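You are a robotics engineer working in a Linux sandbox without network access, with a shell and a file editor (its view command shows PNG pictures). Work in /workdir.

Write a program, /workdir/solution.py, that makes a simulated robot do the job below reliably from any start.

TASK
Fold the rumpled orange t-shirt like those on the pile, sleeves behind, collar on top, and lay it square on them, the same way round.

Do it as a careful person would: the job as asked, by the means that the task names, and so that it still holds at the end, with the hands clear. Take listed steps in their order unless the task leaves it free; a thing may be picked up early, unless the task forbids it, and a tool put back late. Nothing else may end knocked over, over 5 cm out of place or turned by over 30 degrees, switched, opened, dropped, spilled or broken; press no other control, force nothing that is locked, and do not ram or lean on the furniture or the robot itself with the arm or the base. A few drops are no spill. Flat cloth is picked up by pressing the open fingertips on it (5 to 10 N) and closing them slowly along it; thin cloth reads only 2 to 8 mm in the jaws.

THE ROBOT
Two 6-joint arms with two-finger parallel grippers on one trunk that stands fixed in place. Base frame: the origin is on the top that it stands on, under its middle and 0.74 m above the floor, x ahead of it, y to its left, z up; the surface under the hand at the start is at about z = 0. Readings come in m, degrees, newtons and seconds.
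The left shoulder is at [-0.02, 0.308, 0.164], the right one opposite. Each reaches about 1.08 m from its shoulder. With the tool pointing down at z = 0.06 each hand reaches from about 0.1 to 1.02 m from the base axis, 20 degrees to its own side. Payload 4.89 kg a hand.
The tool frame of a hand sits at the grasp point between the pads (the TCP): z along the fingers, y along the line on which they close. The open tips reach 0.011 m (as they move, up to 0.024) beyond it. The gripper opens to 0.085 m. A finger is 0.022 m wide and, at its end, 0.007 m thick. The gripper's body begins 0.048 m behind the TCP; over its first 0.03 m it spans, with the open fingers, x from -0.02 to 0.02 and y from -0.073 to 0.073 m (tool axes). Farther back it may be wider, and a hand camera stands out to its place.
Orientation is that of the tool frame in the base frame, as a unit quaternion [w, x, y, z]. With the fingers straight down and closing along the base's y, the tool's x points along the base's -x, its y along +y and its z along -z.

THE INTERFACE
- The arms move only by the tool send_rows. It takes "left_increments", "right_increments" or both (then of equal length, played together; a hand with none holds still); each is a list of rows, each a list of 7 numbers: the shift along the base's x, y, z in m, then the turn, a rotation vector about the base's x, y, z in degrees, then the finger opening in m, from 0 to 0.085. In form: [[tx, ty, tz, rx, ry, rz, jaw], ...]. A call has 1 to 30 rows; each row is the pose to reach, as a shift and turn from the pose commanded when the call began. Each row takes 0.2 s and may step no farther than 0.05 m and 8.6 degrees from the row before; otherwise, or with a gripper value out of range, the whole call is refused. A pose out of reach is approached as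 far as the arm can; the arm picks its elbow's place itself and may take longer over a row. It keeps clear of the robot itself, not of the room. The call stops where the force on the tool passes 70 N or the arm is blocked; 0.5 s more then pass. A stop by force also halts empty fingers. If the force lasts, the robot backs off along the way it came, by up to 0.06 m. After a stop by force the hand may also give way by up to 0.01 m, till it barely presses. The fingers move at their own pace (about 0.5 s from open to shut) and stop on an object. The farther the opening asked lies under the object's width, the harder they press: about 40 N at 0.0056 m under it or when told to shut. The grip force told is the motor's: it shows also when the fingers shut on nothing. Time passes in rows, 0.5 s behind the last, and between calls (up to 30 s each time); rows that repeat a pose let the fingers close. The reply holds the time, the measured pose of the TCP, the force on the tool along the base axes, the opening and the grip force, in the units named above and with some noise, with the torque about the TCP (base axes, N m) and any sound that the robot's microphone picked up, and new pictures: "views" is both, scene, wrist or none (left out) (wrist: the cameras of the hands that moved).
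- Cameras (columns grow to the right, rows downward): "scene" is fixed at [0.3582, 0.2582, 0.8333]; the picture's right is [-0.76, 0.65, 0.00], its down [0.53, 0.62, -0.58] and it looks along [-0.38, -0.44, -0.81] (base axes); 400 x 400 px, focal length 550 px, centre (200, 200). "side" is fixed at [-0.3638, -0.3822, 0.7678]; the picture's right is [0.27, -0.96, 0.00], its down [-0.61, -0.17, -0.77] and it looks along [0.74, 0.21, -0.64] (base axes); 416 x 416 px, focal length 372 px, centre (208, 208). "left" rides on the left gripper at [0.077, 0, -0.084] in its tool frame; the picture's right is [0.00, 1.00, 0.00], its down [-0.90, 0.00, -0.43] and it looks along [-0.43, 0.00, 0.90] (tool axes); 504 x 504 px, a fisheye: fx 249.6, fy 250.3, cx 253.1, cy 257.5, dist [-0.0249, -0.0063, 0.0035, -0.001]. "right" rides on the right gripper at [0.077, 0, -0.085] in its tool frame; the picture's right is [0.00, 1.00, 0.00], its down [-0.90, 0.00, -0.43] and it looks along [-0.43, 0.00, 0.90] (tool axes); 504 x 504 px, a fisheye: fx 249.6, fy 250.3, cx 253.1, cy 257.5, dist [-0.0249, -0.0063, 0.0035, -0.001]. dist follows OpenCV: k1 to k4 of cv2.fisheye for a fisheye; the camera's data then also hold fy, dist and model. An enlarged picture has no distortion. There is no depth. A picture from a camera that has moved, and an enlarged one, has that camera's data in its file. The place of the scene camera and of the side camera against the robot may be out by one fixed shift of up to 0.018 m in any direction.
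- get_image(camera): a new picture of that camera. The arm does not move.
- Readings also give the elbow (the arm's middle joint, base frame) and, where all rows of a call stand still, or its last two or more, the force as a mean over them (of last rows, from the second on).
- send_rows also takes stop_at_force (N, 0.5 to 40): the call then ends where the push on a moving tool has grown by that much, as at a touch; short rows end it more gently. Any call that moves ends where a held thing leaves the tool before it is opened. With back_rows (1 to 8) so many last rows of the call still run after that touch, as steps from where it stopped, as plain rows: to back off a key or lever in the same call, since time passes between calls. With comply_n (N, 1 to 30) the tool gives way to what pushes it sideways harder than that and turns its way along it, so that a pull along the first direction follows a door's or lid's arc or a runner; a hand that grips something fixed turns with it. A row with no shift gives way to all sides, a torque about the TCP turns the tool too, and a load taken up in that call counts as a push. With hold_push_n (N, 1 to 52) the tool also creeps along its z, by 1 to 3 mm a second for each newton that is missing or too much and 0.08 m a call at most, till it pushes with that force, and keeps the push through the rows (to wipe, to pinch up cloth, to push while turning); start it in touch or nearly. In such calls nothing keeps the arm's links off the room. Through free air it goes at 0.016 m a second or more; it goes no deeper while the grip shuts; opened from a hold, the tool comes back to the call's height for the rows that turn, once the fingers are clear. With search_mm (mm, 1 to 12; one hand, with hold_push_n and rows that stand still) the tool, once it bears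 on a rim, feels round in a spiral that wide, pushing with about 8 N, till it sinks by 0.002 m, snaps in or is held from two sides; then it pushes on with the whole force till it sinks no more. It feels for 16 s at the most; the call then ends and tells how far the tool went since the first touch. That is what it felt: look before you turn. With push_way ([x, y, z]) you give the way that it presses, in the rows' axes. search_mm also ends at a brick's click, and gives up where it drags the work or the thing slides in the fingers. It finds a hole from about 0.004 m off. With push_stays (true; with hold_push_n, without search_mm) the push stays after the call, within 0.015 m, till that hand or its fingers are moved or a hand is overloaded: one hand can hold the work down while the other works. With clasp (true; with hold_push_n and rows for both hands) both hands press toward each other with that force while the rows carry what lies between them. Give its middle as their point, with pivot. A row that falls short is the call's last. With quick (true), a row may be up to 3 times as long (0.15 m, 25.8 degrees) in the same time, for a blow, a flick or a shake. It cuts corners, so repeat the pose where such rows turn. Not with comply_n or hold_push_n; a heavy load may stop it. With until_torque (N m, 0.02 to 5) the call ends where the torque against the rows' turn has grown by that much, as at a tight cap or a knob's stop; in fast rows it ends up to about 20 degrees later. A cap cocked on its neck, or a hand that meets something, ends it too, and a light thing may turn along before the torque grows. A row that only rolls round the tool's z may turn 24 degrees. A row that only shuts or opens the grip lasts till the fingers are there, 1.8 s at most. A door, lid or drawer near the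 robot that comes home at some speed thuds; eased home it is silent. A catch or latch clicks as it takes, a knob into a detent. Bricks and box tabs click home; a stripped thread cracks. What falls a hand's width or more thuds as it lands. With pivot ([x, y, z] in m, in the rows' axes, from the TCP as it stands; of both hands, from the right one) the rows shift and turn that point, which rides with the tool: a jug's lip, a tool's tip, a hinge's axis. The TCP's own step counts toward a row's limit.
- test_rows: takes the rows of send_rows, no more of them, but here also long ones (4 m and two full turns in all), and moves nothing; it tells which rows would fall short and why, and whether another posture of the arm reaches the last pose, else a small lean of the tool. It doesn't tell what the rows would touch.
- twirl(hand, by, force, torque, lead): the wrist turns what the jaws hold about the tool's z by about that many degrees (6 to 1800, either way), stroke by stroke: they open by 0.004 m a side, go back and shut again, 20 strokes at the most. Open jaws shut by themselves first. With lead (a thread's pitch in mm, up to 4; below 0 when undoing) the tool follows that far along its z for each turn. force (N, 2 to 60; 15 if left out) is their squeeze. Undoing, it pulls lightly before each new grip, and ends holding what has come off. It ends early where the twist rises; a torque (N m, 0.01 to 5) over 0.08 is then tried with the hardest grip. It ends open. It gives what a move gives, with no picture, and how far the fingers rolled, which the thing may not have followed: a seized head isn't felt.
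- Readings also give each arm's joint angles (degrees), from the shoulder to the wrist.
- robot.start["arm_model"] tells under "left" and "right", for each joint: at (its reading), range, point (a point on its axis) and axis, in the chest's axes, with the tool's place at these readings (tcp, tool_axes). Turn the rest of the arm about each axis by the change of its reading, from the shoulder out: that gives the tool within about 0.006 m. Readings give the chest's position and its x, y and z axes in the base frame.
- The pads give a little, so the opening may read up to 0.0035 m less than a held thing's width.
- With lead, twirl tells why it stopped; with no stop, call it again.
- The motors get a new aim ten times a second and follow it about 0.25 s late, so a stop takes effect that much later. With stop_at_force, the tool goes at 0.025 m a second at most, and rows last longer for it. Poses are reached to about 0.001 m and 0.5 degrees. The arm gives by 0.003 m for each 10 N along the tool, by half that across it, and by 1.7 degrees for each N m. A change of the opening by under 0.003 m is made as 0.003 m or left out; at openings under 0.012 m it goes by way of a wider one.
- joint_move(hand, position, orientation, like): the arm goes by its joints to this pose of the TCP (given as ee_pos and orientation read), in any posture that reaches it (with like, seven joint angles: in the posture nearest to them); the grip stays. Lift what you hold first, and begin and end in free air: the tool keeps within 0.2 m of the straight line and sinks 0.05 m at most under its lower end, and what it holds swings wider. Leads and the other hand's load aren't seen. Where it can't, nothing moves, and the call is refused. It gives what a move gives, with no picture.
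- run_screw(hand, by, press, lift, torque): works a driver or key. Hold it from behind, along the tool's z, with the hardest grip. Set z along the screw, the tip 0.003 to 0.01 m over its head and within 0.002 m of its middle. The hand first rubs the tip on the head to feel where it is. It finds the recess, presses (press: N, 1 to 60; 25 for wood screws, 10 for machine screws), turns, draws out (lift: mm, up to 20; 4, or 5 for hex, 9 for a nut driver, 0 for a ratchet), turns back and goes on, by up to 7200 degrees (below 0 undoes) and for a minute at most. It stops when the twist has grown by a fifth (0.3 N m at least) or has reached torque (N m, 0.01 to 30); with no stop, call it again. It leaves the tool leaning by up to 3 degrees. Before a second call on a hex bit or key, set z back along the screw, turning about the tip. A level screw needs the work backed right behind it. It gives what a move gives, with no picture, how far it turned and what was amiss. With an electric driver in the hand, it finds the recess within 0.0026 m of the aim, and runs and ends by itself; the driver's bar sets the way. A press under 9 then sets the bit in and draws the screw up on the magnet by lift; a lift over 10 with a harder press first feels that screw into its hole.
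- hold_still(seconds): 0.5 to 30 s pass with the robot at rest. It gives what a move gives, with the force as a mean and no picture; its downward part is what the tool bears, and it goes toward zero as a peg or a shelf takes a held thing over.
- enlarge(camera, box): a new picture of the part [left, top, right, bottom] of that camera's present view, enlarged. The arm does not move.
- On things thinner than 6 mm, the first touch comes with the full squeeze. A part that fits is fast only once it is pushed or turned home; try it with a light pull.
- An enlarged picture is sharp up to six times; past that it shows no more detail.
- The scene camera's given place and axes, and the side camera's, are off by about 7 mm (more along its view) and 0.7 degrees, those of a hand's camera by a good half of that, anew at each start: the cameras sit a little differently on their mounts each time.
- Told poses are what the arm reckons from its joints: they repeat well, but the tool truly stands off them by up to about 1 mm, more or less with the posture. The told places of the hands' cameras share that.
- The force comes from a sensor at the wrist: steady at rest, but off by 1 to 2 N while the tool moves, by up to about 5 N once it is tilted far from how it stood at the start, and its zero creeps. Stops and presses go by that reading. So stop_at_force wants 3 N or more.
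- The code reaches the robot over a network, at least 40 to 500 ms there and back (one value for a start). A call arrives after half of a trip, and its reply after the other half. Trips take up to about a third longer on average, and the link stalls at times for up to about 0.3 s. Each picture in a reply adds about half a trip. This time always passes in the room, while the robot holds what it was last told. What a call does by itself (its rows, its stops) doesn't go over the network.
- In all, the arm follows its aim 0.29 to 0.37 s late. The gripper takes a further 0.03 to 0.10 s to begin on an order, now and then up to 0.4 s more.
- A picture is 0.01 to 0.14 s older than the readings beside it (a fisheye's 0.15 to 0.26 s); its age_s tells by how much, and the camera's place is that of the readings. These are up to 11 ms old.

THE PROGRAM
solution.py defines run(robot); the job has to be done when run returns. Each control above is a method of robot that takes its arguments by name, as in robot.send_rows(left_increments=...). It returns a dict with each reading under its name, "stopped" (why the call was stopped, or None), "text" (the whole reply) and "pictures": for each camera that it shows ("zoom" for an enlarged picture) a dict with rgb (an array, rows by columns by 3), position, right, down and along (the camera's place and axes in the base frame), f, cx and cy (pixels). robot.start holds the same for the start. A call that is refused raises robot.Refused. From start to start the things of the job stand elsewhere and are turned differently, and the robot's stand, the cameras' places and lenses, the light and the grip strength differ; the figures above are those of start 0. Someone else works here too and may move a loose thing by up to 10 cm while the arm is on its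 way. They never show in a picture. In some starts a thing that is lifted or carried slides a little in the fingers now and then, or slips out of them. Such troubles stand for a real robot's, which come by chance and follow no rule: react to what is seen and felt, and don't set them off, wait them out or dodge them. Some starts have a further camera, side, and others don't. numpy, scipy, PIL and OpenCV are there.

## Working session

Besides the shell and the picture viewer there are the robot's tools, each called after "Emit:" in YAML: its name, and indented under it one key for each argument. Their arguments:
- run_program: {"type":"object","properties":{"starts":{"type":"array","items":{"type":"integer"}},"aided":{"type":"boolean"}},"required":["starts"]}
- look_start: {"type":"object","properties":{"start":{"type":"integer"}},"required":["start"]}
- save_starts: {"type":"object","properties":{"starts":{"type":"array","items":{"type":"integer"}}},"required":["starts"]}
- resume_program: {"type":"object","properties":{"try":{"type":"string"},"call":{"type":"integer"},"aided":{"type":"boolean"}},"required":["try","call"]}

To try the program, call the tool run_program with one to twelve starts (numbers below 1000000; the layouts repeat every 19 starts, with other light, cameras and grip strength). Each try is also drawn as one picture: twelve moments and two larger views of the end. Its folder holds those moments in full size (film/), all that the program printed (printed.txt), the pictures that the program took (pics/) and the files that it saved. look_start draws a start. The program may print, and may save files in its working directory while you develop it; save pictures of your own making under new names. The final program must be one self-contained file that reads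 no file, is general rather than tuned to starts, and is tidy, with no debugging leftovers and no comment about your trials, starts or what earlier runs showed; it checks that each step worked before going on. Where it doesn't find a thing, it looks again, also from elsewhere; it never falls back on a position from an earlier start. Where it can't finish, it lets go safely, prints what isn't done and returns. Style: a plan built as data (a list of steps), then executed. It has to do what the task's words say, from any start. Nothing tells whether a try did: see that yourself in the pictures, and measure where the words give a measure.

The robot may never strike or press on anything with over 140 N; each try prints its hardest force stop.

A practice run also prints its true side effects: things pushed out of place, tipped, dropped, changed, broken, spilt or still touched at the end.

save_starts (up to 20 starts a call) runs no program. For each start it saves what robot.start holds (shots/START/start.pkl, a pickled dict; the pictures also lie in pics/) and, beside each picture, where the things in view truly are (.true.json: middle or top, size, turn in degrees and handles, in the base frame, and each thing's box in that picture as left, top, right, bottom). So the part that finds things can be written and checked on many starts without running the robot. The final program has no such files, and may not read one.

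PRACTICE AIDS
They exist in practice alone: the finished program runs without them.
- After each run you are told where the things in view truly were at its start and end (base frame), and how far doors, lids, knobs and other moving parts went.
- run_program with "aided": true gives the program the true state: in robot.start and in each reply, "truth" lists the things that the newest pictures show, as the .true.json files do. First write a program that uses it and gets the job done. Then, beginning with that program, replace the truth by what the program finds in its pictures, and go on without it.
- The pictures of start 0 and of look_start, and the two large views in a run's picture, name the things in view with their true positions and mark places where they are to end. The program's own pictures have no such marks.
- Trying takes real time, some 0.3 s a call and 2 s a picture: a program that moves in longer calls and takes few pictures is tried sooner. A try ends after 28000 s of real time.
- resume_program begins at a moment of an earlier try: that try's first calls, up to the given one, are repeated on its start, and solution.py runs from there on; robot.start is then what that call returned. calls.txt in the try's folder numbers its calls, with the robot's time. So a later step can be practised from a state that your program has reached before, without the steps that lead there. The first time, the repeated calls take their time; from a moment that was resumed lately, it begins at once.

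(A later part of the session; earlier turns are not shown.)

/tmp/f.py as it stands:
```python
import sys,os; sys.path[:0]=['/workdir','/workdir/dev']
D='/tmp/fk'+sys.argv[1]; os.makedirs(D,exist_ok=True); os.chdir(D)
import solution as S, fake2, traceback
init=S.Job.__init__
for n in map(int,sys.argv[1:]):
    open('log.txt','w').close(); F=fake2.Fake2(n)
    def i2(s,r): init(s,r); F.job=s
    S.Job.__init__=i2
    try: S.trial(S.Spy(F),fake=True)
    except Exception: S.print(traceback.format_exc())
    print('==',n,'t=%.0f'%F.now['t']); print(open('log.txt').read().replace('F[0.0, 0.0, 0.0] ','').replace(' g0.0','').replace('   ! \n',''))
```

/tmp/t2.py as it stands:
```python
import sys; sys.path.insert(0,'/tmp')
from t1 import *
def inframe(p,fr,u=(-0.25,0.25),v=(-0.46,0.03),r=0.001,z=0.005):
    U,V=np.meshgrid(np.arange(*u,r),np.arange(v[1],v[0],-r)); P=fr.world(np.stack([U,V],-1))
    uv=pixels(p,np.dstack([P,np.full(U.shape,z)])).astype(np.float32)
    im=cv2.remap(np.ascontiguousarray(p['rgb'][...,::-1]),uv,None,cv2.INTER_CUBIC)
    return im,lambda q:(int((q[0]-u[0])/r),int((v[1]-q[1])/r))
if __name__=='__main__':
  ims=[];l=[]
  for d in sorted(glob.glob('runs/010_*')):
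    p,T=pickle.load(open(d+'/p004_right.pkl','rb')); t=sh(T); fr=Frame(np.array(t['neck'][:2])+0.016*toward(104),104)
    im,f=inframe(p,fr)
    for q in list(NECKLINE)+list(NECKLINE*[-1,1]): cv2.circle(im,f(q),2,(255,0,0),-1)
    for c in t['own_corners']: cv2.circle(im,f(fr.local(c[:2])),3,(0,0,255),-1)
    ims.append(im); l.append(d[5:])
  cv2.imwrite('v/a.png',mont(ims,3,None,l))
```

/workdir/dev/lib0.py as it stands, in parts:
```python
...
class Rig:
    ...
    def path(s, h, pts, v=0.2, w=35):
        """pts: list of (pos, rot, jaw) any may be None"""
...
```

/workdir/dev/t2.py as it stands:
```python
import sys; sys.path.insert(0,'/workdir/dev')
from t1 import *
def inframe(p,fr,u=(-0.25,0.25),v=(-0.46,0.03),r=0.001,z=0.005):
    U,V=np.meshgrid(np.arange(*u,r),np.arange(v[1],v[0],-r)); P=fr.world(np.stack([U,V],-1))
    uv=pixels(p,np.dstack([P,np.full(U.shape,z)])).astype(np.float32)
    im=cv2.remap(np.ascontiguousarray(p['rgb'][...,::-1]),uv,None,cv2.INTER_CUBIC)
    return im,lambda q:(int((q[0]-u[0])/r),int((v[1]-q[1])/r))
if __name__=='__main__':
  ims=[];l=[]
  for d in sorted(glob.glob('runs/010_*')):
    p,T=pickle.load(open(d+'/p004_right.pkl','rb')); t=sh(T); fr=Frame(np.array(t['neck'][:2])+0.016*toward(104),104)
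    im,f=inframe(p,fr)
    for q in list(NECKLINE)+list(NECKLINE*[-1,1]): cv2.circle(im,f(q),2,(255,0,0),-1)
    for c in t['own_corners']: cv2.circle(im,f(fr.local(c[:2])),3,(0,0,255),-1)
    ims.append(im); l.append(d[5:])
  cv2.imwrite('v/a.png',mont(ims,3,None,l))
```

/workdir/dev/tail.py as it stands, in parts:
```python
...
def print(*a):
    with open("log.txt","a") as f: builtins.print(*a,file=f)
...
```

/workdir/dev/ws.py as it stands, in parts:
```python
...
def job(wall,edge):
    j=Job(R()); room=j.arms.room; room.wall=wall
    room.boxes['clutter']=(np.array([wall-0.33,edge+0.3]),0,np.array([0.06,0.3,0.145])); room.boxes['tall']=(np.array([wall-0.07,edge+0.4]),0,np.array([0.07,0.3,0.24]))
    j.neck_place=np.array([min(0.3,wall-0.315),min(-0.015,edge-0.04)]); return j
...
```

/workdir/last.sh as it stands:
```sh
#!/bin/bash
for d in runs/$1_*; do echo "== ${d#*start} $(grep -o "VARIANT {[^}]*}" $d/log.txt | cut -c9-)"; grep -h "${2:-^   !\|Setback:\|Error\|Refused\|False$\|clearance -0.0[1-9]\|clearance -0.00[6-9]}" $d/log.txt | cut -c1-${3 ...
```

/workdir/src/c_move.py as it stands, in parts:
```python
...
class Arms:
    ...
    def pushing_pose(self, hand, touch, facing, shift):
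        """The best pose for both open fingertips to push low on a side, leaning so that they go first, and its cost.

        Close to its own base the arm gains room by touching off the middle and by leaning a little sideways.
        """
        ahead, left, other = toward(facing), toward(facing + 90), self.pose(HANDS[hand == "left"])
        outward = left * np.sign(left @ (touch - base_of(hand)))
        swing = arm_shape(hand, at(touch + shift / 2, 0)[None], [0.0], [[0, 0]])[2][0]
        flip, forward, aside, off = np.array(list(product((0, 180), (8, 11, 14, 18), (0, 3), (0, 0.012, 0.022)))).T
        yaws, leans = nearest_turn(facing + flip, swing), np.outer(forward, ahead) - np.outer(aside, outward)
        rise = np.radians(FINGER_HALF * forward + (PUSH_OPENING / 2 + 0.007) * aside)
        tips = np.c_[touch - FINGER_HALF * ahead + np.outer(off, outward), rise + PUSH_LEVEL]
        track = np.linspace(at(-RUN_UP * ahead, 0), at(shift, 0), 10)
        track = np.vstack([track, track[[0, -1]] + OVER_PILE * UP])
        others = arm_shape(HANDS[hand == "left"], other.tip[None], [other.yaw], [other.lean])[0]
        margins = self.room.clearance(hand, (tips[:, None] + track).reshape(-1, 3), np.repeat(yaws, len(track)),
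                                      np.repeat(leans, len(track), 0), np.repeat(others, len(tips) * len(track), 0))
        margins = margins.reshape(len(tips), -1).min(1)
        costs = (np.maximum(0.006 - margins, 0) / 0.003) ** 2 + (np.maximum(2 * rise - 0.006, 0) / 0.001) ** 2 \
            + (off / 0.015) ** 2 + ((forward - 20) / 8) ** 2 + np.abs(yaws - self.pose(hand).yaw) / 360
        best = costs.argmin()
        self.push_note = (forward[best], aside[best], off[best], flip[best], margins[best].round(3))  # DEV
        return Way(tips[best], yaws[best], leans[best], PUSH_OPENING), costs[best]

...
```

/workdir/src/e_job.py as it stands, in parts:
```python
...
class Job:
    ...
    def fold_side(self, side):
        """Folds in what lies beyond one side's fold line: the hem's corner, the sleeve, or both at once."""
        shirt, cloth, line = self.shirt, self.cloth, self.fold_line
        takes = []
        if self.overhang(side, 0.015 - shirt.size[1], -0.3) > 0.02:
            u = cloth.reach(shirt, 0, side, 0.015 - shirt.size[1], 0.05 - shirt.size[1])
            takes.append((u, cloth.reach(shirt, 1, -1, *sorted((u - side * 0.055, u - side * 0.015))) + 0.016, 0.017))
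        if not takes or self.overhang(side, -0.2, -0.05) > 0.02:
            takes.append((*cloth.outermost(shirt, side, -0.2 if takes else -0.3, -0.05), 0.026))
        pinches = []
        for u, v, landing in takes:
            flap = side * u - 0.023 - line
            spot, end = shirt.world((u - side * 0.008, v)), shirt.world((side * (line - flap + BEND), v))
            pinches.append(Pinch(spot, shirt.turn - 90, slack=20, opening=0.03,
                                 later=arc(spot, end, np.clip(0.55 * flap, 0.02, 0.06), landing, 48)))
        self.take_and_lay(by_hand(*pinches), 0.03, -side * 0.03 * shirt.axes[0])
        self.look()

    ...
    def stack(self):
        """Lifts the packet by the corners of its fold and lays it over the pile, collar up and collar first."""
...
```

```bash
cd /workdir; python3 - <<'EOF'
s=open('src/c_move.py').read().replace("(0, 0.012, 0.022)","(0, 0.012, 0.022, 0.03)"); open('src/c_move.py','w').write(s)
s=open('src/e_job.py').read().replace("shirt.turn - 90, slack=20, opening=0.03,","shirt.turn - 90, slack=40 if v < -0.3 else 20, opening=0.03,"); open('src/e_job.py','w').write(s)
EOF
./mk.sh e15; python3 - <<'EOF'
import sys; sys.path.insert(0,'/workdir/dev')
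from ws import *
for xy,t in (((0.373,-0.465),0),((0.353,-0.465),20)):
    import io,contextlib; f=io.StringIO()
    with contextlib.redirect_stdout(f): stack(job(0.598,0.06),xy,t,True)
    L=f.getvalue().split('\n'); n=len(L)//2
    for a,b in list(zip(L[:n],L[n:]))[::2]: print(a.ljust(62),b)
EOF
python3 /tmp/f.py 1 8 13 16 | grep '^==\|clearance\|Error\|Setback\|False$' | cut -c1-150
```

```text
l 0 [ 0.39 -0.21  0.01] -167 [-16.  -4.] 0.013 other           r 0 [ 0.27 -0.23  0.01] 13 [0. 0.] 0.013 other
l 2 [ 0.38 -0.18  0.09] -167 [-16.  -8.] 0.033 other           r 2 [ 0.27 -0.21  0.09] 13 [8. 0.] 0.033 other
l 4 [ 0.36 -0.1   0.18] -167 [-16.  -8.] 0.033 other           r 4 [ 0.25 -0.13  0.18] 13 [8. 0.] 0.033 other
l 6 [ 0.34 -0.02  0.25] -167 [-16.  -8.] 0.033 other           r 6 [ 0.23 -0.04  0.25] 13 [8. 0.] 0.033 other
l 8 [ 0.37 -0.06  0.32] -157 [-16. -16.] 0.03 other            r 8 [ 0.26 -0.1   0.32] 22 [8. 0.] 0.03 other
l 10 [ 0.41 -0.16  0.32] -138 [-16. -24.] 0.028 other          r 10 [ 0.34 -0.22  0.32] 41 [8. 0.] 0.028 other
l 12 [ 0.45 -0.26  0.32] -118 [ -8. -24.] 0.017 other          r 12 [ 0.41 -0.34  0.32] 61 [8. 0.] 0.017 other
l 14 [ 0.49 -0.36  0.32] -99 [  8. -24.] 0.02 other            r 14 [ 0.48 -0.46  0.32] 80 [8. 0.] 0.02 other
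l 16 [ 0.51 -0.41  0.28] -90 [ 16. -24.] 0.032 wall            r 16 [ 0.51 -0.52  0.28] 90 [8. 0.] 0.02 wall
l 18 [ 0.4  -0.41  0.18] -90 [ -8. -16.] 0.015 other           r 18 [ 0.4  -0.52  0.18] 90 [0. 0.] 0.015 other
l 20 [ 0.3  -0.41  0.1 ] -90 [-24.  -8.] 0.017 other           r 20 [ 0.3  -0.52  0.1 ] 90 [0. 0.] 0.017 other
l 0 [ 0.39 -0.21  0.01] -173 [-16.  -2.] 0.013 other           r 0 [ 0.27 -0.23  0.01] 13 [0. 0.] 0.013 other
l 2 [ 0.38 -0.18  0.09] -173 [-16.  -8.] 0.018 other           r 2 [ 0.27 -0.21  0.09] 13 [0. 0.] 0.018 other
l 4 [ 0.36 -0.1   0.18] -173 [-16.  -8.] 0.018 other           r 4 [ 0.25 -0.13  0.18] 13 [0. 0.] 0.018 other
l 6 [ 0.34 -0.02  0.25] -173 [-16.  -8.] 0.018 other           r 6 [ 0.23 -0.04  0.25] 13 [0. 0.] 0.018 other
l 8 [ 0.36 -0.06  0.32] -159 [-16. -24.] 0.021 other           r 8 [ 0.27 -0.1   0.32] 26 [0. 0.] 0.021 other
l 10 [ 0.4  -0.16  0.32] -131 [ -8. -32.] 0.02 other           r 10 [ 0.35 -0.23  0.32] 54 [0. 8.] 0.02 other
l 12 [ 0.43 -0.26  0.32] -103 [  0. -32.] 0.029 other          r 12 [ 0.43 -0.35  0.32] 82 [0. 8.] 0.029 other
l 14 [ 0.47 -0.36  0.32] -76 [  0. -24.] 0.018 wall            r 14 [ 0.51 -0.47  0.32] 110 [8. 0.] 0.021 wall
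l 16 [ 0.41 -0.38  0.23] -76 [ -8. -24.] 0.027 other           r 16 [ 0.45 -0.49  0.23] 110 [0. 0.] 0.027 other
l 18 [ 0.31 -0.42  0.14] -76 [-24. -16.] 0.018 other           r 18 [ 0.35 -0.53  0.14] 110 [0. 0.] 0.018 other
l 20 [ 0.24 -0.44  0.08] -76 [-48. -16.] 0.007 pile            r 20 [ 0.28 -0.55  0.08] 110 [-8.  0.] 0.018 other
== 1 t=182
== 8 t=183
== 13 t=182
== 16 t=172
```

Emit:
run_program:
  starts: [76,77,79,81,83,84,87,89,90,91,92,93]
  aided: true

```text
start 76: the program ran to its end; ended at 242 s after 89 calls; force stops 0; side effects: none; picture: runs/023_start76/film.png
truly, at the start (base frame, m): orange t-shirt middle [0.213, -0.163, 0.026], its own corners (two of the hem, then the upper outer ends) [[0.222, -0.146, 0.001], [0.16, -0.173, 0.001], [0.122, -0.189, 0.005], [0.295, -0.107, 0.001]], the middle of its top edge [0.099, -0.148, 0.001], 24% lying open; yellow plug middle [0.164, 0.022, 0.008], turned -90.0 degrees; folded orange t-shirt middle [0.121, -0.683, 0.052], turned -106.0 degrees
truly, at the end (base frame, m): orange t-shirt middle [0.105, -0.677, 0.074], its own corners (two of the hem, then the upper outer ends) [[0.167, -0.606, 0.043], [0.14, -0.792, 0.068], [0.157, -0.743, 0.071], [0.143, -0.689, 0.088]], the middle of its top edge [0.233, -0.684, 0.064], 33% lying open; folded orange t-shirt middle [0.118, -0.69, 0.052], turned -107.0 degrees; folded orange t-shirt middle [0.129, -0.695, 0.031], turned -105.0 degrees; folded orange t-shirt middle [0.125, -0.691, 0.01], turned -105.0 degrees; yellow plug middle [0.164, 0.13, 0.008], turned -90.0 degrees; white plug middle [0.167, 0.174, 0.008], turned -90.0 degrees; yellow plug middle [0.164, 0.022, 0.008], turned -90.0 degrees; yellow lead middle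 [0.13, 0.076, 0.003]; wiring chart middle [0.497, 0.38, 0.133], turned -90.0 degrees; white plug middle [0.167, 0.282, 0.008], turned -90.0 degrees; white lead middle [0.13, 0.229, 0.003]

start 77: the program ran to its end; ended at 235 s after 88 calls; force stops 0; side effects: none; picture: runs/023_start77/film.png
truly, at the start (base frame, m): orange t-shirt middle [0.15, -0.148, 0.026], its own corners (two of the hem, then the upper outer ends) [[0.162, -0.133, 0.001], [0.096, -0.146, 0.001], [0.055, -0.154, 0.005], [0.241, -0.11, 0.001]], the middle of its top edge [0.041, -0.109, 0.001], 24% lying open; yellow plug middle [0.164, 0.022, 0.008], turned -90.0 degrees; yellow plug middle [0.164, 0.13, 0.008], turned -90.0 degrees; yellow lead middle [0.13, 0.076, 0.003]; folded orange t-shirt middle [0.153, -0.624, 0.052], turned -79.0 degrees; white plug middle [0.166, 0.174, 0.008], turned -90.0 degrees; folded orange t-shirt middle [0.165, -0.619, 0.031], turned -78.0 degrees
truly, at the end (base frame, m): orange t-shirt middle [0.143, -0.618, 0.07], its own corners (two of the hem, then the upper outer ends) [[0.181, -0.519, 0.015], [0.224, -0.721, 0.032], [0.227, -0.659, 0.064], [0.197, -0.606, 0.065]], the middle of its top edge [0.257, -0.562, 0.063], 34% lying open; folded orange t-shirt middle [0.153, -0.63, 0.052], turned -78.0 degrees; folded orange t-shirt middle [0.165, -0.622, 0.031], turned -77.0 degrees; folded orange t-shirt middle [0.162, -0.618, 0.01], turned -78.0 degrees; yellow plug middle [0.164, 0.13, 0.008], turned -90.0 degrees; white plug middle [0.166, 0.174, 0.008], turned -90.0 degrees; yellow plug middle [0.164, 0.022, 0.008], turned -90.0 degrees; yellow lead middle [0.13, 0.076, 0.003]; wiring chart middle [0.497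, 0.38, 0.133], turned -90.0 degrees; white plug middle [0.166, 0.282, 0.008], turned -90.0 degrees; white lead middle [0.13, 0.229, 0.003]

start 79: the program ran to its end; ended at 140 s after 57 calls; force stops 0; side effects: promo tee is still touched; picture: runs/023_start79/film.png
truly, at the start (base frame, m): orange t-shirt middle [0.122, -0.167, 0.026], its own corners (two of the hem, then the upper outer ends) [[0.125, -0.148, 0.001], [0.076, -0.193, 0.001], [0.045, -0.222, 0.005], [0.181, -0.087, 0.001]], the middle of its top edge [0.01, -0.191, 0.001], 24% lying open; folded orange t-shirt middle [0.17, -0.738, 0.052], turned -104.0 degrees; folded orange t-shirt middle [0.179, -0.747, 0.031], turned -103.0 degrees; wiring chart middle [0.497, 0.33, 0.133], turned -90.0 degrees; folded orange t-shirt middle [0.174, -0.739, 0.01], turned -105.0 degrees; yellow plug middle [0.164, -0.028, 0.008], turned -90.0 degrees; yellow plug middle [0.164, 0.08, 0.008], turned -90.0 degrees; white plug middle [0.166, 0.124, 0.008], turned -90.0 degrees; yellow lead middle [0.13, 0.026, 0.003]
truly, at the end (base frame, m): orange t-shirt middle [0.313, -0.213, 0.02], its own corners (two of the hem, then the upper outer ends) [[0.365, -0.279, 0.01], [0.284, -0.2, 0.058], [0.251, -0.16, 0.025], [0.313, -0.188, 0.021]], the middle of its top edge [0.264, -0.064, 0.002], 29% lying open; yellow plug middle [0.164, -0.028, 0.008], turned -90.0 degrees; yellow lead middle [0.13, 0.026, 0.003]; yellow plug middle [0.164, 0.08, 0.008], turned -90.0 degrees; white plug middle [0.166, 0.124, 0.008], turned -90.0 degrees; white lead middle [0.13, 0.179, 0.003]

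start 81: the program ran to its end; ended at 60 s after 29 calls; force stops 0; side effects: none; picture: runs/023_start81/film.png
truly, at the start (base frame, m): orange t-shirt middle [0.124, -0.205, 0.026], its own corners (two of the hem, then the upper outer ends) [[0.137, -0.191, 0.001], [0.07, -0.2, 0.001], [0.029, -0.205, 0.005], [0.217, -0.173, 0.001]], the middle of its top edge [0.018, -0.16, 0.001], 24% lying open; yellow plug middle [0.164, 0.022, 0.008], turned -90.0 degrees; yellow plug middle [0.164, 0.13, 0.008], turned -90.0 degrees; yellow lead middle [0.13, 0.076, 0.003]
truly, at the end (base frame, m): orange t-shirt middle [0.324, -0.091, 0.009], its own corners (two of the hem, then the upper outer ends) [[0.293, -0.12, 0.002], [0.061, -0.073, 0.006], [0.265, -0.307, 0.005], [0.477, 0.03, 0.019]], the middle of its top edge [0.45, -0.159, 0.014], 57% lying open; yellow plug middle [0.164, 0.13, 0.008], turned -90.0 degrees; white plug middle [0.167, 0.174, 0.008], turned -90.0 degrees; yellow plug middle [0.164, 0.022, 0.008], turned -90.0 degrees; yellow lead middle [0.13, 0.076, 0.003]; wiring chart middle [0.497, 0.38, 0.133], turned -90.0 degrees; white plug middle [0.167, 0.282, 0.008], turned -90.0 degrees; white lead middle [0.13, 0.229, 0.003]

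start 83: the program ran to its end; ended at 236 s after 92 calls; force stops 0; side effects: none; picture: runs/023_start83/film.png
truly, at the start (base frame, m): orange t-shirt middle [0.217, -0.18, 0.026], its own corners (two of the hem, then the upper outer ends) [[0.227, -0.164, 0.001], [0.164, -0.186, 0.001], [0.124, -0.2, 0.005], [0.302, -0.13, 0.001]], the middle of its top edge [0.104, -0.158, 0.001], 23% lying open; yellow plug middle [0.164, 0.022, 0.008], turned -90.0 degrees; yellow plug middle [0.164, 0.13, 0.008], turned -90.0 degrees; yellow lead middle [0.13, 0.076, 0.003]
truly, at the end (base frame, m): orange t-shirt middle [0.048, -0.639, 0.077], its own corners (two of the hem, then the upper outer ends) [[0.133, -0.565, 0.064], [0.116, -0.698, 0.073], [0.075, -0.693, 0.073], [0.078, -0.66, 0.086]], the middle of its top edge [0.168, -0.649, 0.064], 29% lying open; yellow plug middle [0.164, 0.13, 0.008], turned -90.0 degrees; white plug middle [0.166, 0.174, 0.008], turned -90.0 degrees; yellow plug middle [0.164, 0.022, 0.008], turned -90.0 degrees; wiring chart middle [0.497, 0.38, 0.133], turned -90.0 degrees; yellow lead middle [0.13, 0.076, 0.003]; folded orange t-shirt middle [0.06, -0.64, 0.052], turned -90.0 degrees; white plug middle [0.166, 0.282, 0.008], turned -90.0 degrees; white lead middle [0.13, 0.229, 0.003]; folded orange t-shirt middle [0.071, -0.639, 0.031], turned -90.0 degrees; folded orange t-shirt middle [0.068, -0.638, 0.01], turned -90.0 degrees

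start 84: the program ran to its end; ended at 226 s after 90 calls; force stops 0; side effects: none; picture: runs/023_start84/film.png
truly, at the start (base frame, m): orange t-shirt middle [0.249, -0.133, 0.026], its own corners (two of the hem, then the upper outer ends) [[0.262, -0.12, 0.001], [0.195, -0.127, 0.001], [0.154, -0.132, 0.005], [0.343, -0.103, 0.001]], the middle of its top edge [0.144, -0.086, 0.001], 24% lying open; folded orange t-shirt middle [0.169, -0.613, 0.052], turned -80.0 degrees; folded orange t-shirt middle [0.182, -0.608, 0.031], turned -79.0 degrees; folded orange t-shirt middle [0.175, -0.604, 0.01], turned -81.0 degrees; yellow plug middle [0.214, 0.072, 0.008], turned -90.0 degrees; yellow plug middle [0.214, 0.18, 0.008], turned -90.0 degrees; yellow lead middle [0.18, 0.126, 0.003]
truly, at the end (base frame, m): orange t-shirt middle [0.168, -0.614, 0.071], its own corners (two of the hem, then the upper outer ends) [[0.212, -0.501, 0.014], [0.243, -0.704, 0.04], [0.216, -0.66, 0.072], [0.209, -0.6, 0.072]], the middle of its top edge [0.285, -0.578, 0.058], 35% lying open; folded orange t-shirt middle [0.171, -0.619, 0.052], turned -80.0 degrees; folded orange t-shirt middle [0.182, -0.612, 0.031], turned -79.0 degrees; yellow plug middle [0.214, 0.072, 0.008], turned -90.0 degrees; yellow plug middle [0.214, 0.18, 0.008], turned -90.0 degrees; white plug middle [0.216, 0.224, 0.008], turned -90.0 degrees; folded orange t-shirt middle [0.179, -0.609, 0.01], turned -79.0 degrees; yellow lead middle [0.18, 0.126, 0.003]; white lead middle [0.18, 0.279, 0.003]; white plug middle [0.216, 0.332, 0.008], turned -90.0 degrees; wiring chart middle [0.547, 0.43, 0.133], turned -90.0 degrees

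start 87: the program ran to its end; ended at 253 s after 102 calls; force stops 0; side effects: none; picture: runs/023_start87/film.png
truly, at the start (base frame, m): orange t-shirt middle [0.182, -0.215, 0.026], its own corners (two of the hem, then the upper outer ends) [[0.188, -0.197, 0.001], [0.131, -0.233, 0.001], [0.096, -0.256, 0.005], [0.253, -0.147, 0.001]], the middle of its top edge [0.067, -0.219, 0.001], 24% lying open; yellow plug middle [0.164, 0.022, 0.008], turned -90.0 degrees; yellow plug middle [0.164, 0.13, 0.008], turned -90.0 degrees
truly, at the end (base frame, m): orange t-shirt middle [0.066, -0.657, 0.079], its own corners (two of the hem, then the upper outer ends) [[0.095, -0.552, 0.067], [0.144, -0.676, 0.067], [0.141, -0.67, 0.067], [0.093, -0.653, 0.086]], the middle of its top edge [0.18, -0.621, 0.064], 28% lying open; yellow plug middle [0.164, 0.13, 0.008], turned -90.0 degrees; white plug middle [0.166, 0.174, 0.008], turned -90.0 degrees; yellow plug middle [0.164, 0.022, 0.008], turned -90.0 degrees; folded orange t-shirt middle [0.077, -0.652, 0.052], turned -69.0 degrees; folded orange t-shirt middle [0.088, -0.652, 0.031], turned -69.0 degrees; yellow lead middle [0.13, 0.076, 0.003]; wiring chart middle [0.497, 0.38, 0.133], turned -90.0 degrees; folded orange t-shirt middle [0.085, -0.651, 0.01], turned -69.0 degrees; white plug middle [0.166, 0.282, 0.008], turned -90.0 degrees; white lead middle [0.13, 0.229, 0.003]

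start 89: the program ran to its end; ended at 64 s after 27 calls; force stops 0; side effects: none; picture: runs/023_start89/film.png
truly, at the start (base frame, m): orange t-shirt middle [0.267, -0.086, 0.026], its own corners (two of the hem, then the upper outer ends) [[0.272, -0.068, 0.001], [0.217, -0.105, 0.001], [0.182, -0.129, 0.005], [0.336, -0.015, 0.001]], the middle of its top edge [0.152, -0.094, 0.001], 24% lying open; folded orange t-shirt middle [0.159, -0.631, 0.052], turned -98.0 degrees; yellow plug middle [0.214, 0.072, 0.008], turned -90.0 degrees; folded orange t-shirt middle [0.169, -0.64, 0.031], turned -97.0 degrees; folded orange t-shirt middle [0.163, -0.636, 0.01], turned -100.0 degrees; yellow lead middle [0.18, 0.126, 0.003]
truly, at the end (base frame, m): orange t-shirt middle [0.383, -0.092, 0.008], its own corners (two of the hem, then the upper outer ends) [[0.344, -0.114, 0.002], [0.12, -0.059, 0.012], [0.315, -0.31, 0.009], [0.54, 0.022, 0.016]], the middle of its top edge [0.521, -0.169, 0.014], 60% lying open; yellow plug middle [0.214, 0.072, 0.008], turned -90.0 degrees; yellow plug middle [0.214, 0.18, 0.008], turned -90.0 degrees; white plug middle [0.216, 0.224, 0.008], turned -90.0 degrees; yellow lead middle [0.18, 0.126, 0.003]; white lead middle [0.18, 0.279, 0.003]; white plug middle [0.216, 0.332, 0.008], turned -90.0 degrees; wiring chart middle [0.547, 0.43, 0.133], turned -90.0 degrees

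start 90: the program ran to its end; ended at 103 s after 44 calls; force stops 0; side effects: promo tee is still touched; picture: runs/023_start90/film.png
truly, at the start (base frame, m): orange t-shirt middle [0.109, -0.175, 0.026], its own corners (two of the hem, then the upper outer ends) [[0.114, -0.157, 0.001], [0.059, -0.194, 0.001], [0.024, -0.218, 0.005], [0.179, -0.105, 0.001]], the middle of its top edge [-0.006, -0.181, 0.001], 24% lying open; yellow plug middle [0.164, 0.022, 0.008], turned -90.0 degrees
truly, at the end (base frame, m): orange t-shirt middle [0.301, -0.23, 0.006], its own corners (two of the hem, then the upper outer ends) [[0.404, -0.427, 0.031], [0.228, -0.47, 0.008], [0.152, -0.188, 0.001], [0.325, -0.158, 0.022]], the middle of its top edge [0.29, -0.032, 0.002], 68% lying open; yellow plug middle [0.164, 0.022, 0.008], turned -90.0 degrees; folded orange t-shirt middle [0.156, -0.635, 0.031], turned -85.0 degrees; folded orange t-shirt middle [0.15, -0.632, 0.01], turned -87.0 degrees; folded orange t-shirt middle [0.143, -0.638, 0.052], turned -86.0 degrees; yellow lead middle [0.13, 0.076, 0.003]; yellow plug middle [0.164, 0.13, 0.008], turned -90.0 degrees; white plug middle [0.166, 0.174, 0.008], turned -90.0 degrees; white lead middle [0.13, 0.229, 0.003]; white plug middle [0.166, 0.282, 0.008], turned -90.0 degrees

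start 91: the program ran to its end; ended at 223 s after 91 calls; force stops 0; side effects: none; picture: runs/023_start91/film.png
truly, at the start (base frame, m): orange t-shirt middle [0.164, -0.159, 0.026], its own corners (two of the hem, then the upper outer ends) [[0.175, -0.144, 0.001], [0.11, -0.16, 0.001], [0.069, -0.17, 0.005], [0.253, -0.117, 0.001]], the middle of its top edge [0.053, -0.125, 0.001], 24% lying open; folded orange t-shirt middle [0.194, -0.648, 0.052], turned -69.0 degrees; folded orange t-shirt middle [0.204, -0.649, 0.031], turned -67.0 degrees; folded orange t-shirt middle [0.197, -0.644, 0.01], turned -70.0 degrees; yellow plug middle [0.214, 0.072, 0.008], turned -90.0 degrees; yellow lead middle [0.18, 0.126, 0.003]; yellow plug middle [0.214, 0.18, 0.008], turned -90.0 degrees
truly, at the end (base frame, m): orange t-shirt middle [0.181, -0.625, 0.072], its own corners (two of the hem, then the upper outer ends) [[0.21, -0.5, 0.02], [0.285, -0.705, 0.034], [0.256, -0.655, 0.065], [0.236, -0.619, 0.074]], the middle of its top edge [0.281, -0.567, 0.064], 34% lying open; folded orange t-shirt middle [0.19, -0.629, 0.052], turned -71.0 degrees; folded orange t-shirt middle [0.201, -0.627, 0.031], turned -71.0 degrees; folded orange t-shirt middle [0.196, -0.624, 0.01], turned -72.0 degrees; yellow plug middle [0.214, 0.072, 0.008], turned -90.0 degrees; yellow plug middle [0.214, 0.18, 0.008], turned -90.0 degrees; white plug middle [0.216, 0.224, 0.008], turned -90.0 degrees; yellow lead middle [0.18, 0.126, 0.003]; white lead middle [0.18, 0.279, 0.003]; white plug middle [0.216, 0.332, 0.008], turned -90.0 degrees; wiring chart middle [0.547, 0.43, 0.133], turned -90.0 degrees

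start 92: the program ran to its end; ended at 207 s after 86 calls; force stops 0; side effects: promo tee is still touched; picture: runs/023_start92/film.png
truly, at the start (base frame, m): orange t-shirt middle [0.241, -0.134, 0.026], its own corners (two of the hem, then the upper outer ends) [[0.252, -0.119, 0.001], [0.187, -0.135, 0.001], [0.146, -0.145, 0.005], [0.33, -0.092, 0.001]], the middle of its top edge [0.13, -0.101, 0.001], 24% lying open; folded orange t-shirt middle [0.226, -0.602, 0.052], turned -71.0 degrees; folded orange t-shirt middle [0.237, -0.601, 0.031], turned -70.0 degrees; yellow plug middle [0.214, 0.072, 0.008], turned -90.0 degrees; folded orange t-shirt middle [0.23, -0.596, 0.01], turned -73.0 degrees; yellow lead middle [0.18, 0.126, 0.003]; yellow plug middle [0.214, 0.18, 0.008], turned -90.0 degrees
truly, at the end (base frame, m): orange t-shirt middle [0.205, -0.573, 0.077], its own corners (two of the hem, then the upper outer ends) [[0.264, -0.469, 0.062], [0.303, -0.667, 0.067], [0.219, -0.584, 0.067], [0.226, -0.551, 0.077]], the middle of its top edge [0.317, -0.541, 0.064], 31% lying open; folded orange t-shirt middle [0.22, -0.581, 0.052], turned -80.0 degrees; folded orange t-shirt middle [0.233, -0.575, 0.031], turned -79.0 degrees; folded orange t-shirt middle [0.228, -0.572, 0.01], turned -80.0 degrees; yellow plug middle [0.214, 0.072, 0.008], turned -90.0 degrees; yellow plug middle [0.214, 0.18, 0.008], turned -90.0 degrees; white plug middle [0.216, 0.224, 0.008], turned -90.0 degrees; yellow lead middle [0.18, 0.126, 0.003]; white lead middle [0.18, 0.279, 0.003]; white plug middle [0.216, 0.332, 0.008], turned -90.0 degrees; wiring chart middle [0.547, 0.43, 0.133], turned -90.0 degrees

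start 93: the program ran to its end; ended at 44 s after 20 calls; force stops 0; side effects: promo tee is still touched; picture: runs/023_start93/film.png
truly, at the start (base frame, m): orange t-shirt middle [0.263, -0.092, 0.026], its own corners (two of the hem, then the upper outer ends) [[0.267, -0.073, 0.001], [0.215, -0.115, 0.001], [0.182, -0.141, 0.005], [0.327, -0.016, 0.001]], the middle of its top edge [0.149, -0.107, 0.001], 24% lying open; yellow plug middle [0.214, 0.072, 0.008], turned -90.0 degrees; yellow lead middle [0.18, 0.126, 0.003]; yellow plug middle [0.214, 0.18, 0.008], turned -90.0 degrees; white plug middle [0.216, 0.224, 0.008], turned -90.0 degrees; folded orange t-shirt middle [0.157, -0.645, 0.052], turned -91.0 degrees; folded orange t-shirt middle [0.169, -0.647, 0.031], turned -90.0 degrees
truly, at the end (base frame, m): orange t-shirt middle [0.411, -0.292, 0.019], its own corners (two of the hem, then the upper outer ends) [[0.425, -0.174, 0.023], [0.266, -0.151, 0.001], [0.255, -0.203, 0.001], [0.588, -0.355, 0.046]], the middle of its top edge [0.393, -0.354, 0.001], 40% lying open; yellow plug middle [0.214, 0.072, 0.008], turned -90.0 degrees; yellow lead middle [0.18, 0.126, 0.003]; yellow plug middle [0.214, 0.18, 0.008], turned -90.0 degrees; white plug middle [0.216, 0.224, 0.008], turned -90.0 degrees; white lead middle [0.18, 0.279, 0.003]
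```

```bash
cd /workdir; ./last.sh 023 '^   !\|Setback:\|Error\|Refused\|False$\|clearance -0.0[1-9]\|  top\|  home\|trail\|packet' 150; python3 fin.py 023 1 76,77,83,84,87,91 | cut -c1-60
```

```text
== 76 {'spring': 0.004, 'inset': 0.028}
   trail 0.395
   packet [ 0.003 -0.096] -7.0 [0.173 0.219] 0.96
   packet [ 0.003 -0.095] -6.5 [0.172 0.22 ] 0.95
   top [-0.108 -0.119] [0.103 0.12 ] pile [0.086 0.102]
   home [-0.    -0.006] -4
== 77 {'spring': 0.004, 'inset': 0.028}
   trail 0.404
   packet [ 0.003 -0.107] 2.0 [0.187 0.215] 0.95
   packet [ 0.004 -0.106] 2.5 [0.188 0.214] 0.96
   top [-0.113 -0.123] [0.114 0.122] pile [0.088 0.105]
   home [ 0.007 -0.   ] 2
== 79 {'spring': 0.004, 'inset': 0.017}
   trail 0.400
   ! stopped in row 10 (left hand): the held thing left the tool; the commanded pose is now the measured one
<run_path>.Setback: an arm stopped short: stopped in row 10 (left hand): the held thing left the tool; the commanded pose is now the measured one
== 81 {'spring': 0.009, 'inset': 0.017}
   trail 0.396
STEP shake the shirt out False
== 83 {'spring': 0.004, 'inset': 0.017}
   trail 0.388
   packet [ 0.    -0.106] 2.0 [0.177 0.211] 0.96
   packet [ 0.001 -0.102] 1.5 [0.177 0.21 ] 0.96
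   top [-0.098 -0.109] [0.096 0.114] pile [0.086 0.101]
   home [-0.003 -0.013] -1
== 84 {'spring': 0.004, 'inset': 0.028}
   trail 0.412
   packet [ 0.001 -0.106] 1.0 [0.202 0.214] 0.96
   packet [ 0.001 -0.104] 1.0 [0.201 0.212] 0.97
   top [-0.112 -0.107] [0.119 0.12 ] pile [0.087 0.102]
   home [ 0.002 -0.005] -2
== 87 {'spring': 0.009, 'inset': 0.028}
   trail 0.393
STEP fold the far side in False
   packet [ 0.009 -0.103] 4.5 [0.178 0.216] 0.95
   packet [ 0.008 -0.102] 4.0 [0.178 0.216] 0.95
   top [-0.1   -0.117] [0.09  0.114] pile [0.087 0.104]
   home [ 0.001 -0.006] 2
== 89 {'spring': 0.009, 'inset': 0.017}
   trail 0.401
STEP shake the shirt out False
== 90 {'spring': 0.009, 'inset': 0.017}
   trail 0.382
   ! right hand out of reach, approached as far as the arm can: row 17 (row 17: the arm would meet the robot's body; short by 0.013 m and 1.0 degrees)
<run_path>.Setback: an arm stopped short: out of reach
== 91 {'spring': 0.009, 'inset': 0.028}
   trail 0.415
   packet [ 0.002 -0.11 ] 1.0 [0.193 0.212] 0.95
   packet [ 0.003 -0.11 ] 0.0 [0.192 0.212] 0.95
   top [-0.115 -0.112] [0.123 0.122] pile [0.087 0.103]
<run_path>.Setback: there is no clear way for the arms
== 92 {'spring': 0.009, 'inset': 0.028}
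   trail 0.382
   packet [ 0.003 -0.106] 1.0 [0.174 0.213] 0.96
   packet [ 0.003 -0.103] 0.0 [0.175 0.214] 0.96
   top [-0.114 -0.115] [0.113 0.116] pile [0.087 0.103]
   clearance -0.090 ['return_pile', 'slide_pile', 'slide'] right node 6/13 own [ 0.21 -0.45  0.06] -70 [-0. -9.]
<run_path>.Setback: there is no clear way for the arms
== 93 {'spring': 0.009, 'inset': 0.017}
   trail 0.386
<run_path>.Setback: the right hand holds no cloth
runs/023_start76 3 neck [-0.039  0.108] 0.064 corners [-0.09
runs/023_start77 3 neck [-0.045  0.116] 0.063 corners [-0.10
runs/023_start83 3 neck [0.009 0.108] 0.064 corners [-0.075 
runs/023_start84 3 neck [-0.021  0.119] 0.058 corners [-0.10
runs/023_start87 3 neck [0.008 0.107] 0.064 corners [-0.087 
runs/023_start91 3 neck [-0.029  0.106] 0.064 corners [-0.11
```

View /workdir/v/a.png

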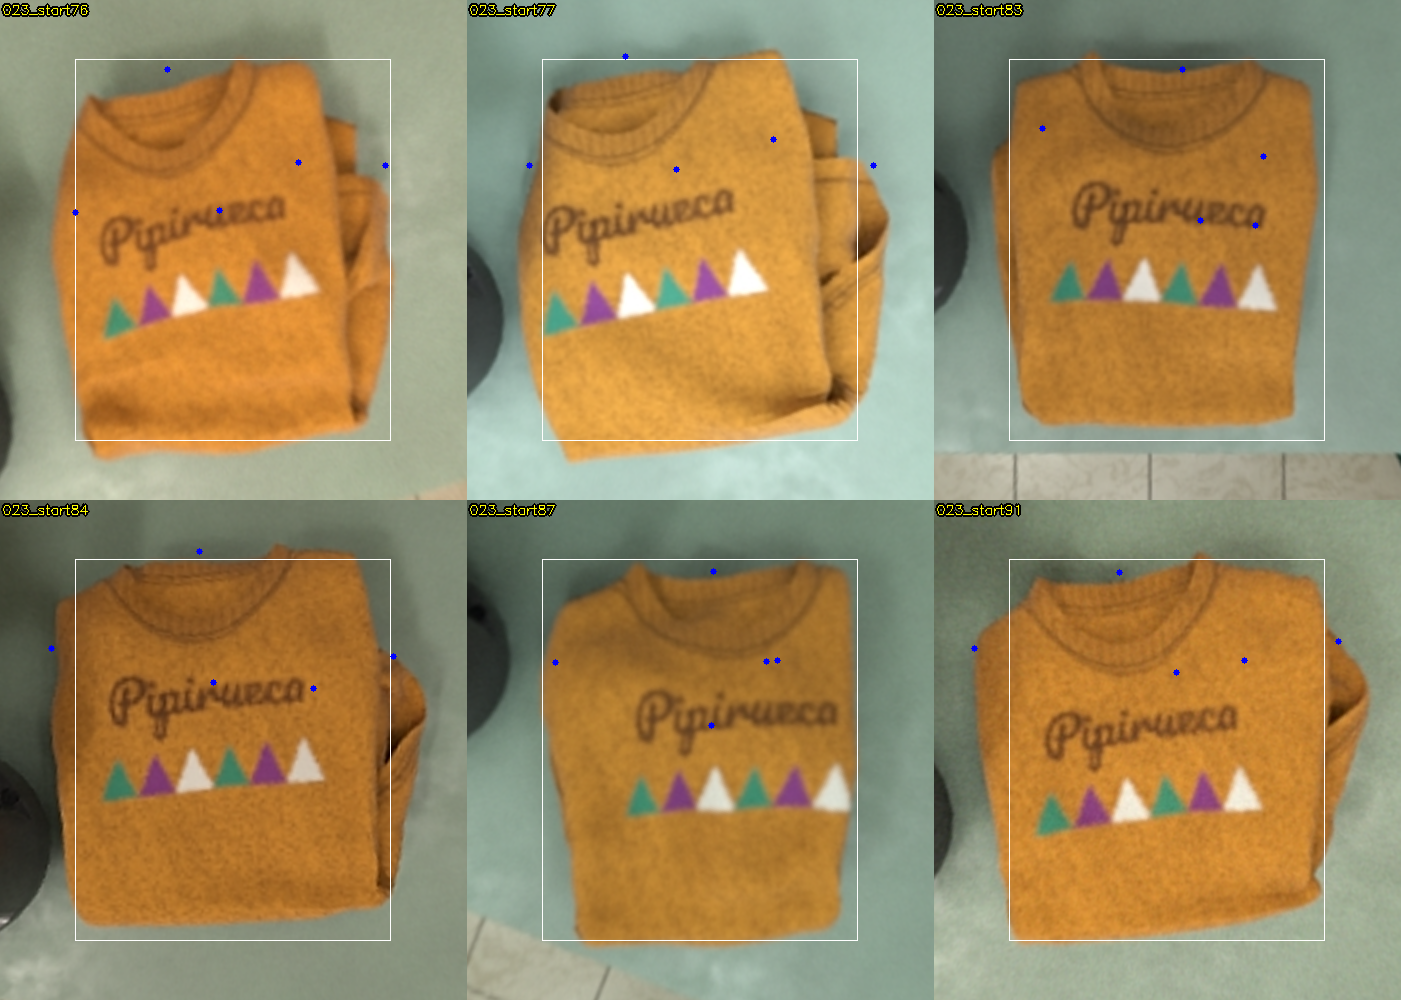

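```bash
cd /workdir; for e in 11 12 13 14; do echo "#### e$e"; cat dev/e$e.py | cut -c1-220 | head -70; done
```

```text
#### e11

def trial(robot,fake=False):
    j=Job(robot); j.survey(); print(j.arms.room.wall,j.neck_place,[b[0][1]-0.3 for b in j.arms.room.boxes.values()][:2],j.pile)
    j.calibrate(); print('shift',j.camera_shift['right']); j.find_pile([j.pile.origin]); print('pile',j.pile)
    c=j.look('left',np.array([0.22,-0.14])); print([(p,int(a),int(h)) for p,a,h in c.corners()])
#### e12

def stack_r(self,inside=0.008,opening=0.04,over=0.03):
    arms, packet, pile = self.arms, self.packet, self.pile
    top = pile.size[1] / 2 + 0.008
    length, turn = packet.size[1], nearest_turn(pile.turn + 180 - packet.turn, 0)
    pinches = []
    for side in (-1, 1):
        u = side * (packet.size[0] / 2 - 0.028)
        v = self.cloth.reach(packet, 1, -1, u - 0.01, u + 0.01) + inside
        lift = [Way(at(packet.world((u, v + length * share)), z), 0) for share, z in ((0.12, 0.09), (0.5, 0.18), (0.9, length + 0.03))]
        lift.append(Way(lift[-1].tip + (PILE_HEIGHT + 0.005) * UP, 0))
        first, last = top + over, -top + 0.012
        lay = [Way(at(pile.world((-u, first)), PILE_HEIGHT + length + 0.035), turn)]
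        lay += [Way(at(pile.world((-u, first + (last - first) * share)), PILE_HEIGHT + z), turn, speed=0.1)
                for share, z in ((0.04, length), (0.5, 0.55 * length), (0.9, 0.04), (1, 0.02))]
        pinches.append(Pinch(packet.world((u, v)), packet.turn, slack=6, height=0.014, opening=opening, later=lift + lay))
    p=by_hand(*pinches)
    arms.pinch(p,4,5)
    arms.carry({h:q.later[:4] for h,q in p.items()}); self.robot.snap('left','right','scene')
    arms.carry({h:q.later[4:] for h,q in p.items()}); self.robot.snap('left','right')
    arms.let_go(0.025, -0.008 * pile.axes[1])

def trial(robot,fake=False):
    j=robot.restore()
    j.look(spot=j.packet.origin); j.is_packet()
    try: stack_r(j)
    except Setback as e: print('SETBACK',e)
    j.arms.travel({"left": j.parked("left"), "right": j.above(j.pile.origin, 0.28)}); j.picture("right")
#### e13

def stack_p(self,opening=0.05,tilt=10,force=10):
    arms, packet, pile = self.arms, self.packet, self.pile
    neck,mis=self.cloth.neck(Frame(self.cloth.middle,packet.turn)); fr=Frame(neck,packet.turn); print('neck',packet.local(neck),mis)
    length = -self.cloth.reach(fr,1,-1,-0.06,0.06); print('length',length)
    turn = nearest_turn(pile.turn + 180 - packet.turn, 0)
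    top=pile.size[1]/2+0.008; off=packet.local(neck)[0]
    pinches = []
    for side in (-1, 1):
        u = side * 0.07
        edge=self.cloth.reach(fr, 1, 1, u - 0.008, u + 0.008); v = edge + 0.005 - opening/2; print('edge',edge)
        hang=length+edge-opening+0.012
        lift = [Way(at(fr.world((u, v - hang * share)), z), 0) for share, z in ((0.2, 0.09), (0.6, 0.16), (0.95, hang + 0.03))]
        lift.append(Way(lift[-1].tip + (PILE_HEIGHT + 0.005) * UP, 0))
        first,last = -top+0.0, top+edge-0.022
        lay = [Way(at(pile.world((-u-off, first)), PILE_HEIGHT + hang + 0.035), turn)]
        lay += [Way(at(pile.world((-u-off, first + (last-first) * share)), PILE_HEIGHT + z), turn, speed=0.1,liked=tuple(-l*pile.axes[1]))
                    for share, z, l in ((0.03, hang,0), (0.5, 0.58 * hang,10), (0.9, 0.05,25), (1, 0.022,30))]
        pinches.append(Pinch(fr.world((u, v)), packet.turn, slack=6, height=0.008, opening=opening, later=lift + lay, tilt=tuple(-tilt*packet.axes[1])))
    p=by_hand(*pinches)
    arms.pinch(p,force,6); self.robot.snap('left','right')
    arms.carry({h:q.later[:4] for h,q in p.items()}); self.robot.snap('left','right','side','scene')
    arms.carry({h:q.later[4:] for h,q in p.items()}); self.robot.snap('left','right')
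    arms.let_go(0.03, 0.025 * pile.axes[1])

def trial(robot,fake=False):
    j=robot.restore()
    j.look(spot=j.packet.origin); j.is_packet()
    try: stack_p(j)
    except Setback as e: print('SETBACK',e)
    j.arms.travel({"left": j.parked("left"), "right": j.above(j.pile.origin, 0.28)}); j.picture("right")
#### e14

def stack_p(self,opening=0.042,tilt=10,force=10):
    arms, packet, pile = self.arms, self.packet, self.pile
    neck,mis=self.cloth.neck(Frame(self.cloth.middle,packet.turn)); fr=Frame(neck,packet.turn); print('neck',packet.local(neck),mis)
    length = -self.cloth.reach(fr,1,-1,-0.06,0.06); print('length',length)
    turn = nearest_turn(pile.turn + 180 - packet.turn, 0)
    top=pile.size[1]/2+0.008; off=packet.local(neck)[0]
    pinches = []
    for side in (-1, 1):
        u = side * 0.074
        edge=self.cloth.reach(fr, 1, 1, u - 0.008, u + 0.008); v = edge + 0.005 - opening/2; print('edge',edge)
        hang=length+edge-opening+0.012
        lift = [Way(at(fr.world((u, v - hang * share)), z), 0) for share, z in ((0.2, 0.09), (0.6, 0.16), (0.95, hang + 0.03))]
        lift.append(Way(lift[-1].tip + (PILE_HEIGHT + 0.005) * UP, 0))
        first,last = -top-0.008, top+edge-0.036
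        lay = [Way(at(pile.world((-u-off, first)), PILE_HEIGHT + hang + 0.035), turn)]
        lay += [Way(at(pile.world((-u-off, first + (last-first) * share)), PILE_HEIGHT + z), turn, speed=0.1,liked=tuple(-l*pile.axes[1]))
                    for share, z, l in ((0.03, hang,0), (0.5, 0.58 * hang,10), (0.9, 0.05,25), (1, 0.017,30))]
        pinches.append(Pinch(fr.world((u, v)), packet.turn, slack=6, height=0.008, opening=opening, later=lift + lay, tilt=tuple(-tilt*packet.axes[1])))
    p=by_hand(*pinches)
    arms.pinch(p,force,6)
    arms.carry({h:q.later for h,q in p.items()}); self.robot.snap('left','right')
    arms.holding={}; P={h:arms.pose(h) for h in HANDS}; print(P)
    def rows(*R): return {h:np.array([[*q.tip+at(d*pile.axes[1],z),q.yaw,*q.lean,w] for d,z,w in R]) for h,q in P.items()}
    arms.play(rows((0.003,0,0.024),(0.006,0,0.024))); self.robot.snap('left','right')
    arms.play(rows((0.014,0,0.024),(0.022,0,0.024))); self.robot.snap('left','right')
    arms.move({h:[Way(q.tip+at(0.05*pile.axes[1],0),speed=0.05,liked=tuple(q.lean/2))] for h,q in P.items()}); self.robot.snap('left','right')
    arms.move({h:[Way(q.tip+at(0.055*pile.axes[1],0.06))] for h,q in P.items()})

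def trial(robot,fake=False):
    j=robot.restore()
    j.look(spot=j.packet.origin); j.is_packet()
    try: stack_p(j)
    except Setback as e: print('SETBACK',e)
    j.arms.travel({"left": j.parked("left"), "right": j.above(j.pile.origin, 0.28)}); j.picture("right")
```

```bash
cd /workdir; ls -d runs/01[4-9]*; python3 fin.py 013,014,015,016,017,018 1 | cut -c1-200
```

```text
runs/014_start51
runs/015_start51
runs/016_start51
runs/017_start51
runs/018_start51
runs/013_start38 3 neck [0.014 0.081] 0.073 corners [-0.032  0.099  0.039  0.093  0.054  0.038  0.005 -0.   ] {'centre': [0.134, -0.669, 0.078], 'corners': [[0.206, -0.791, 0.075], [0.267, -0.628, 0.0
runs/013_start41 3 neck [-0.16  -0.138] 0.002 corners [-0.044  0.041  0.07   0.091 -0.098 -0.135 -0.112 -0.072] {'centre': [0.13, -0.672, 0.058], 'corners': [[0.235, -0.844, 0.069], [0.282, -0.691, 0.
runs/013_start51 3 neck [ 0.105 -0.048] 0.07 corners [-0.056  0.1    0.044  0.093  0.021 -0.034 -0.03  -0.127] {'centre': [0.12, -0.635, 0.065], 'corners': [[0.056, -0.744, 0.046], [0.274, -0.714, 0.0
runs/013_start54 3 neck [ 0.104 -0.01 ] 0.036 corners [-0.111  0.076 -0.093 -0.069  0.049  0.017 -0.032 -0.156] {'centre': [0.188, -0.614, 0.067], 'corners': [[0.188, -0.748, 0.034], [0.346, -0.654, 0
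runs/016_start51 3 neck [0.    0.092] 0.079 corners [-0.051  0.104  0.052  0.112  0.033 -0.021 -0.031 -0.007] {'centre': [0.376, -0.49, 0.077], 'corners': [[0.481, -0.586, 0.053], [0.499, -0.402, 0.06
runs/017_start51 3 neck [0.001 0.064] 0.077 corners [-0.045  0.082  0.055  0.074  0.028 -0.043 -0.029 -0.039] {'centre': [0.353, -0.485, 0.078], 'corners': [[0.46, -0.58, 0.071], [0.472, -0.395, 0.067
runs/018_start51 3 neck [-0.022  0.114] 0.064 corners [-0.085  0.06   0.1    0.049  0.022  0.039 -0.018  0.029] {'centre': [0.366, -0.483, 0.074], 'corners': [[0.272, -0.58, 0.07], [0.467, -0.603, 0.0
```

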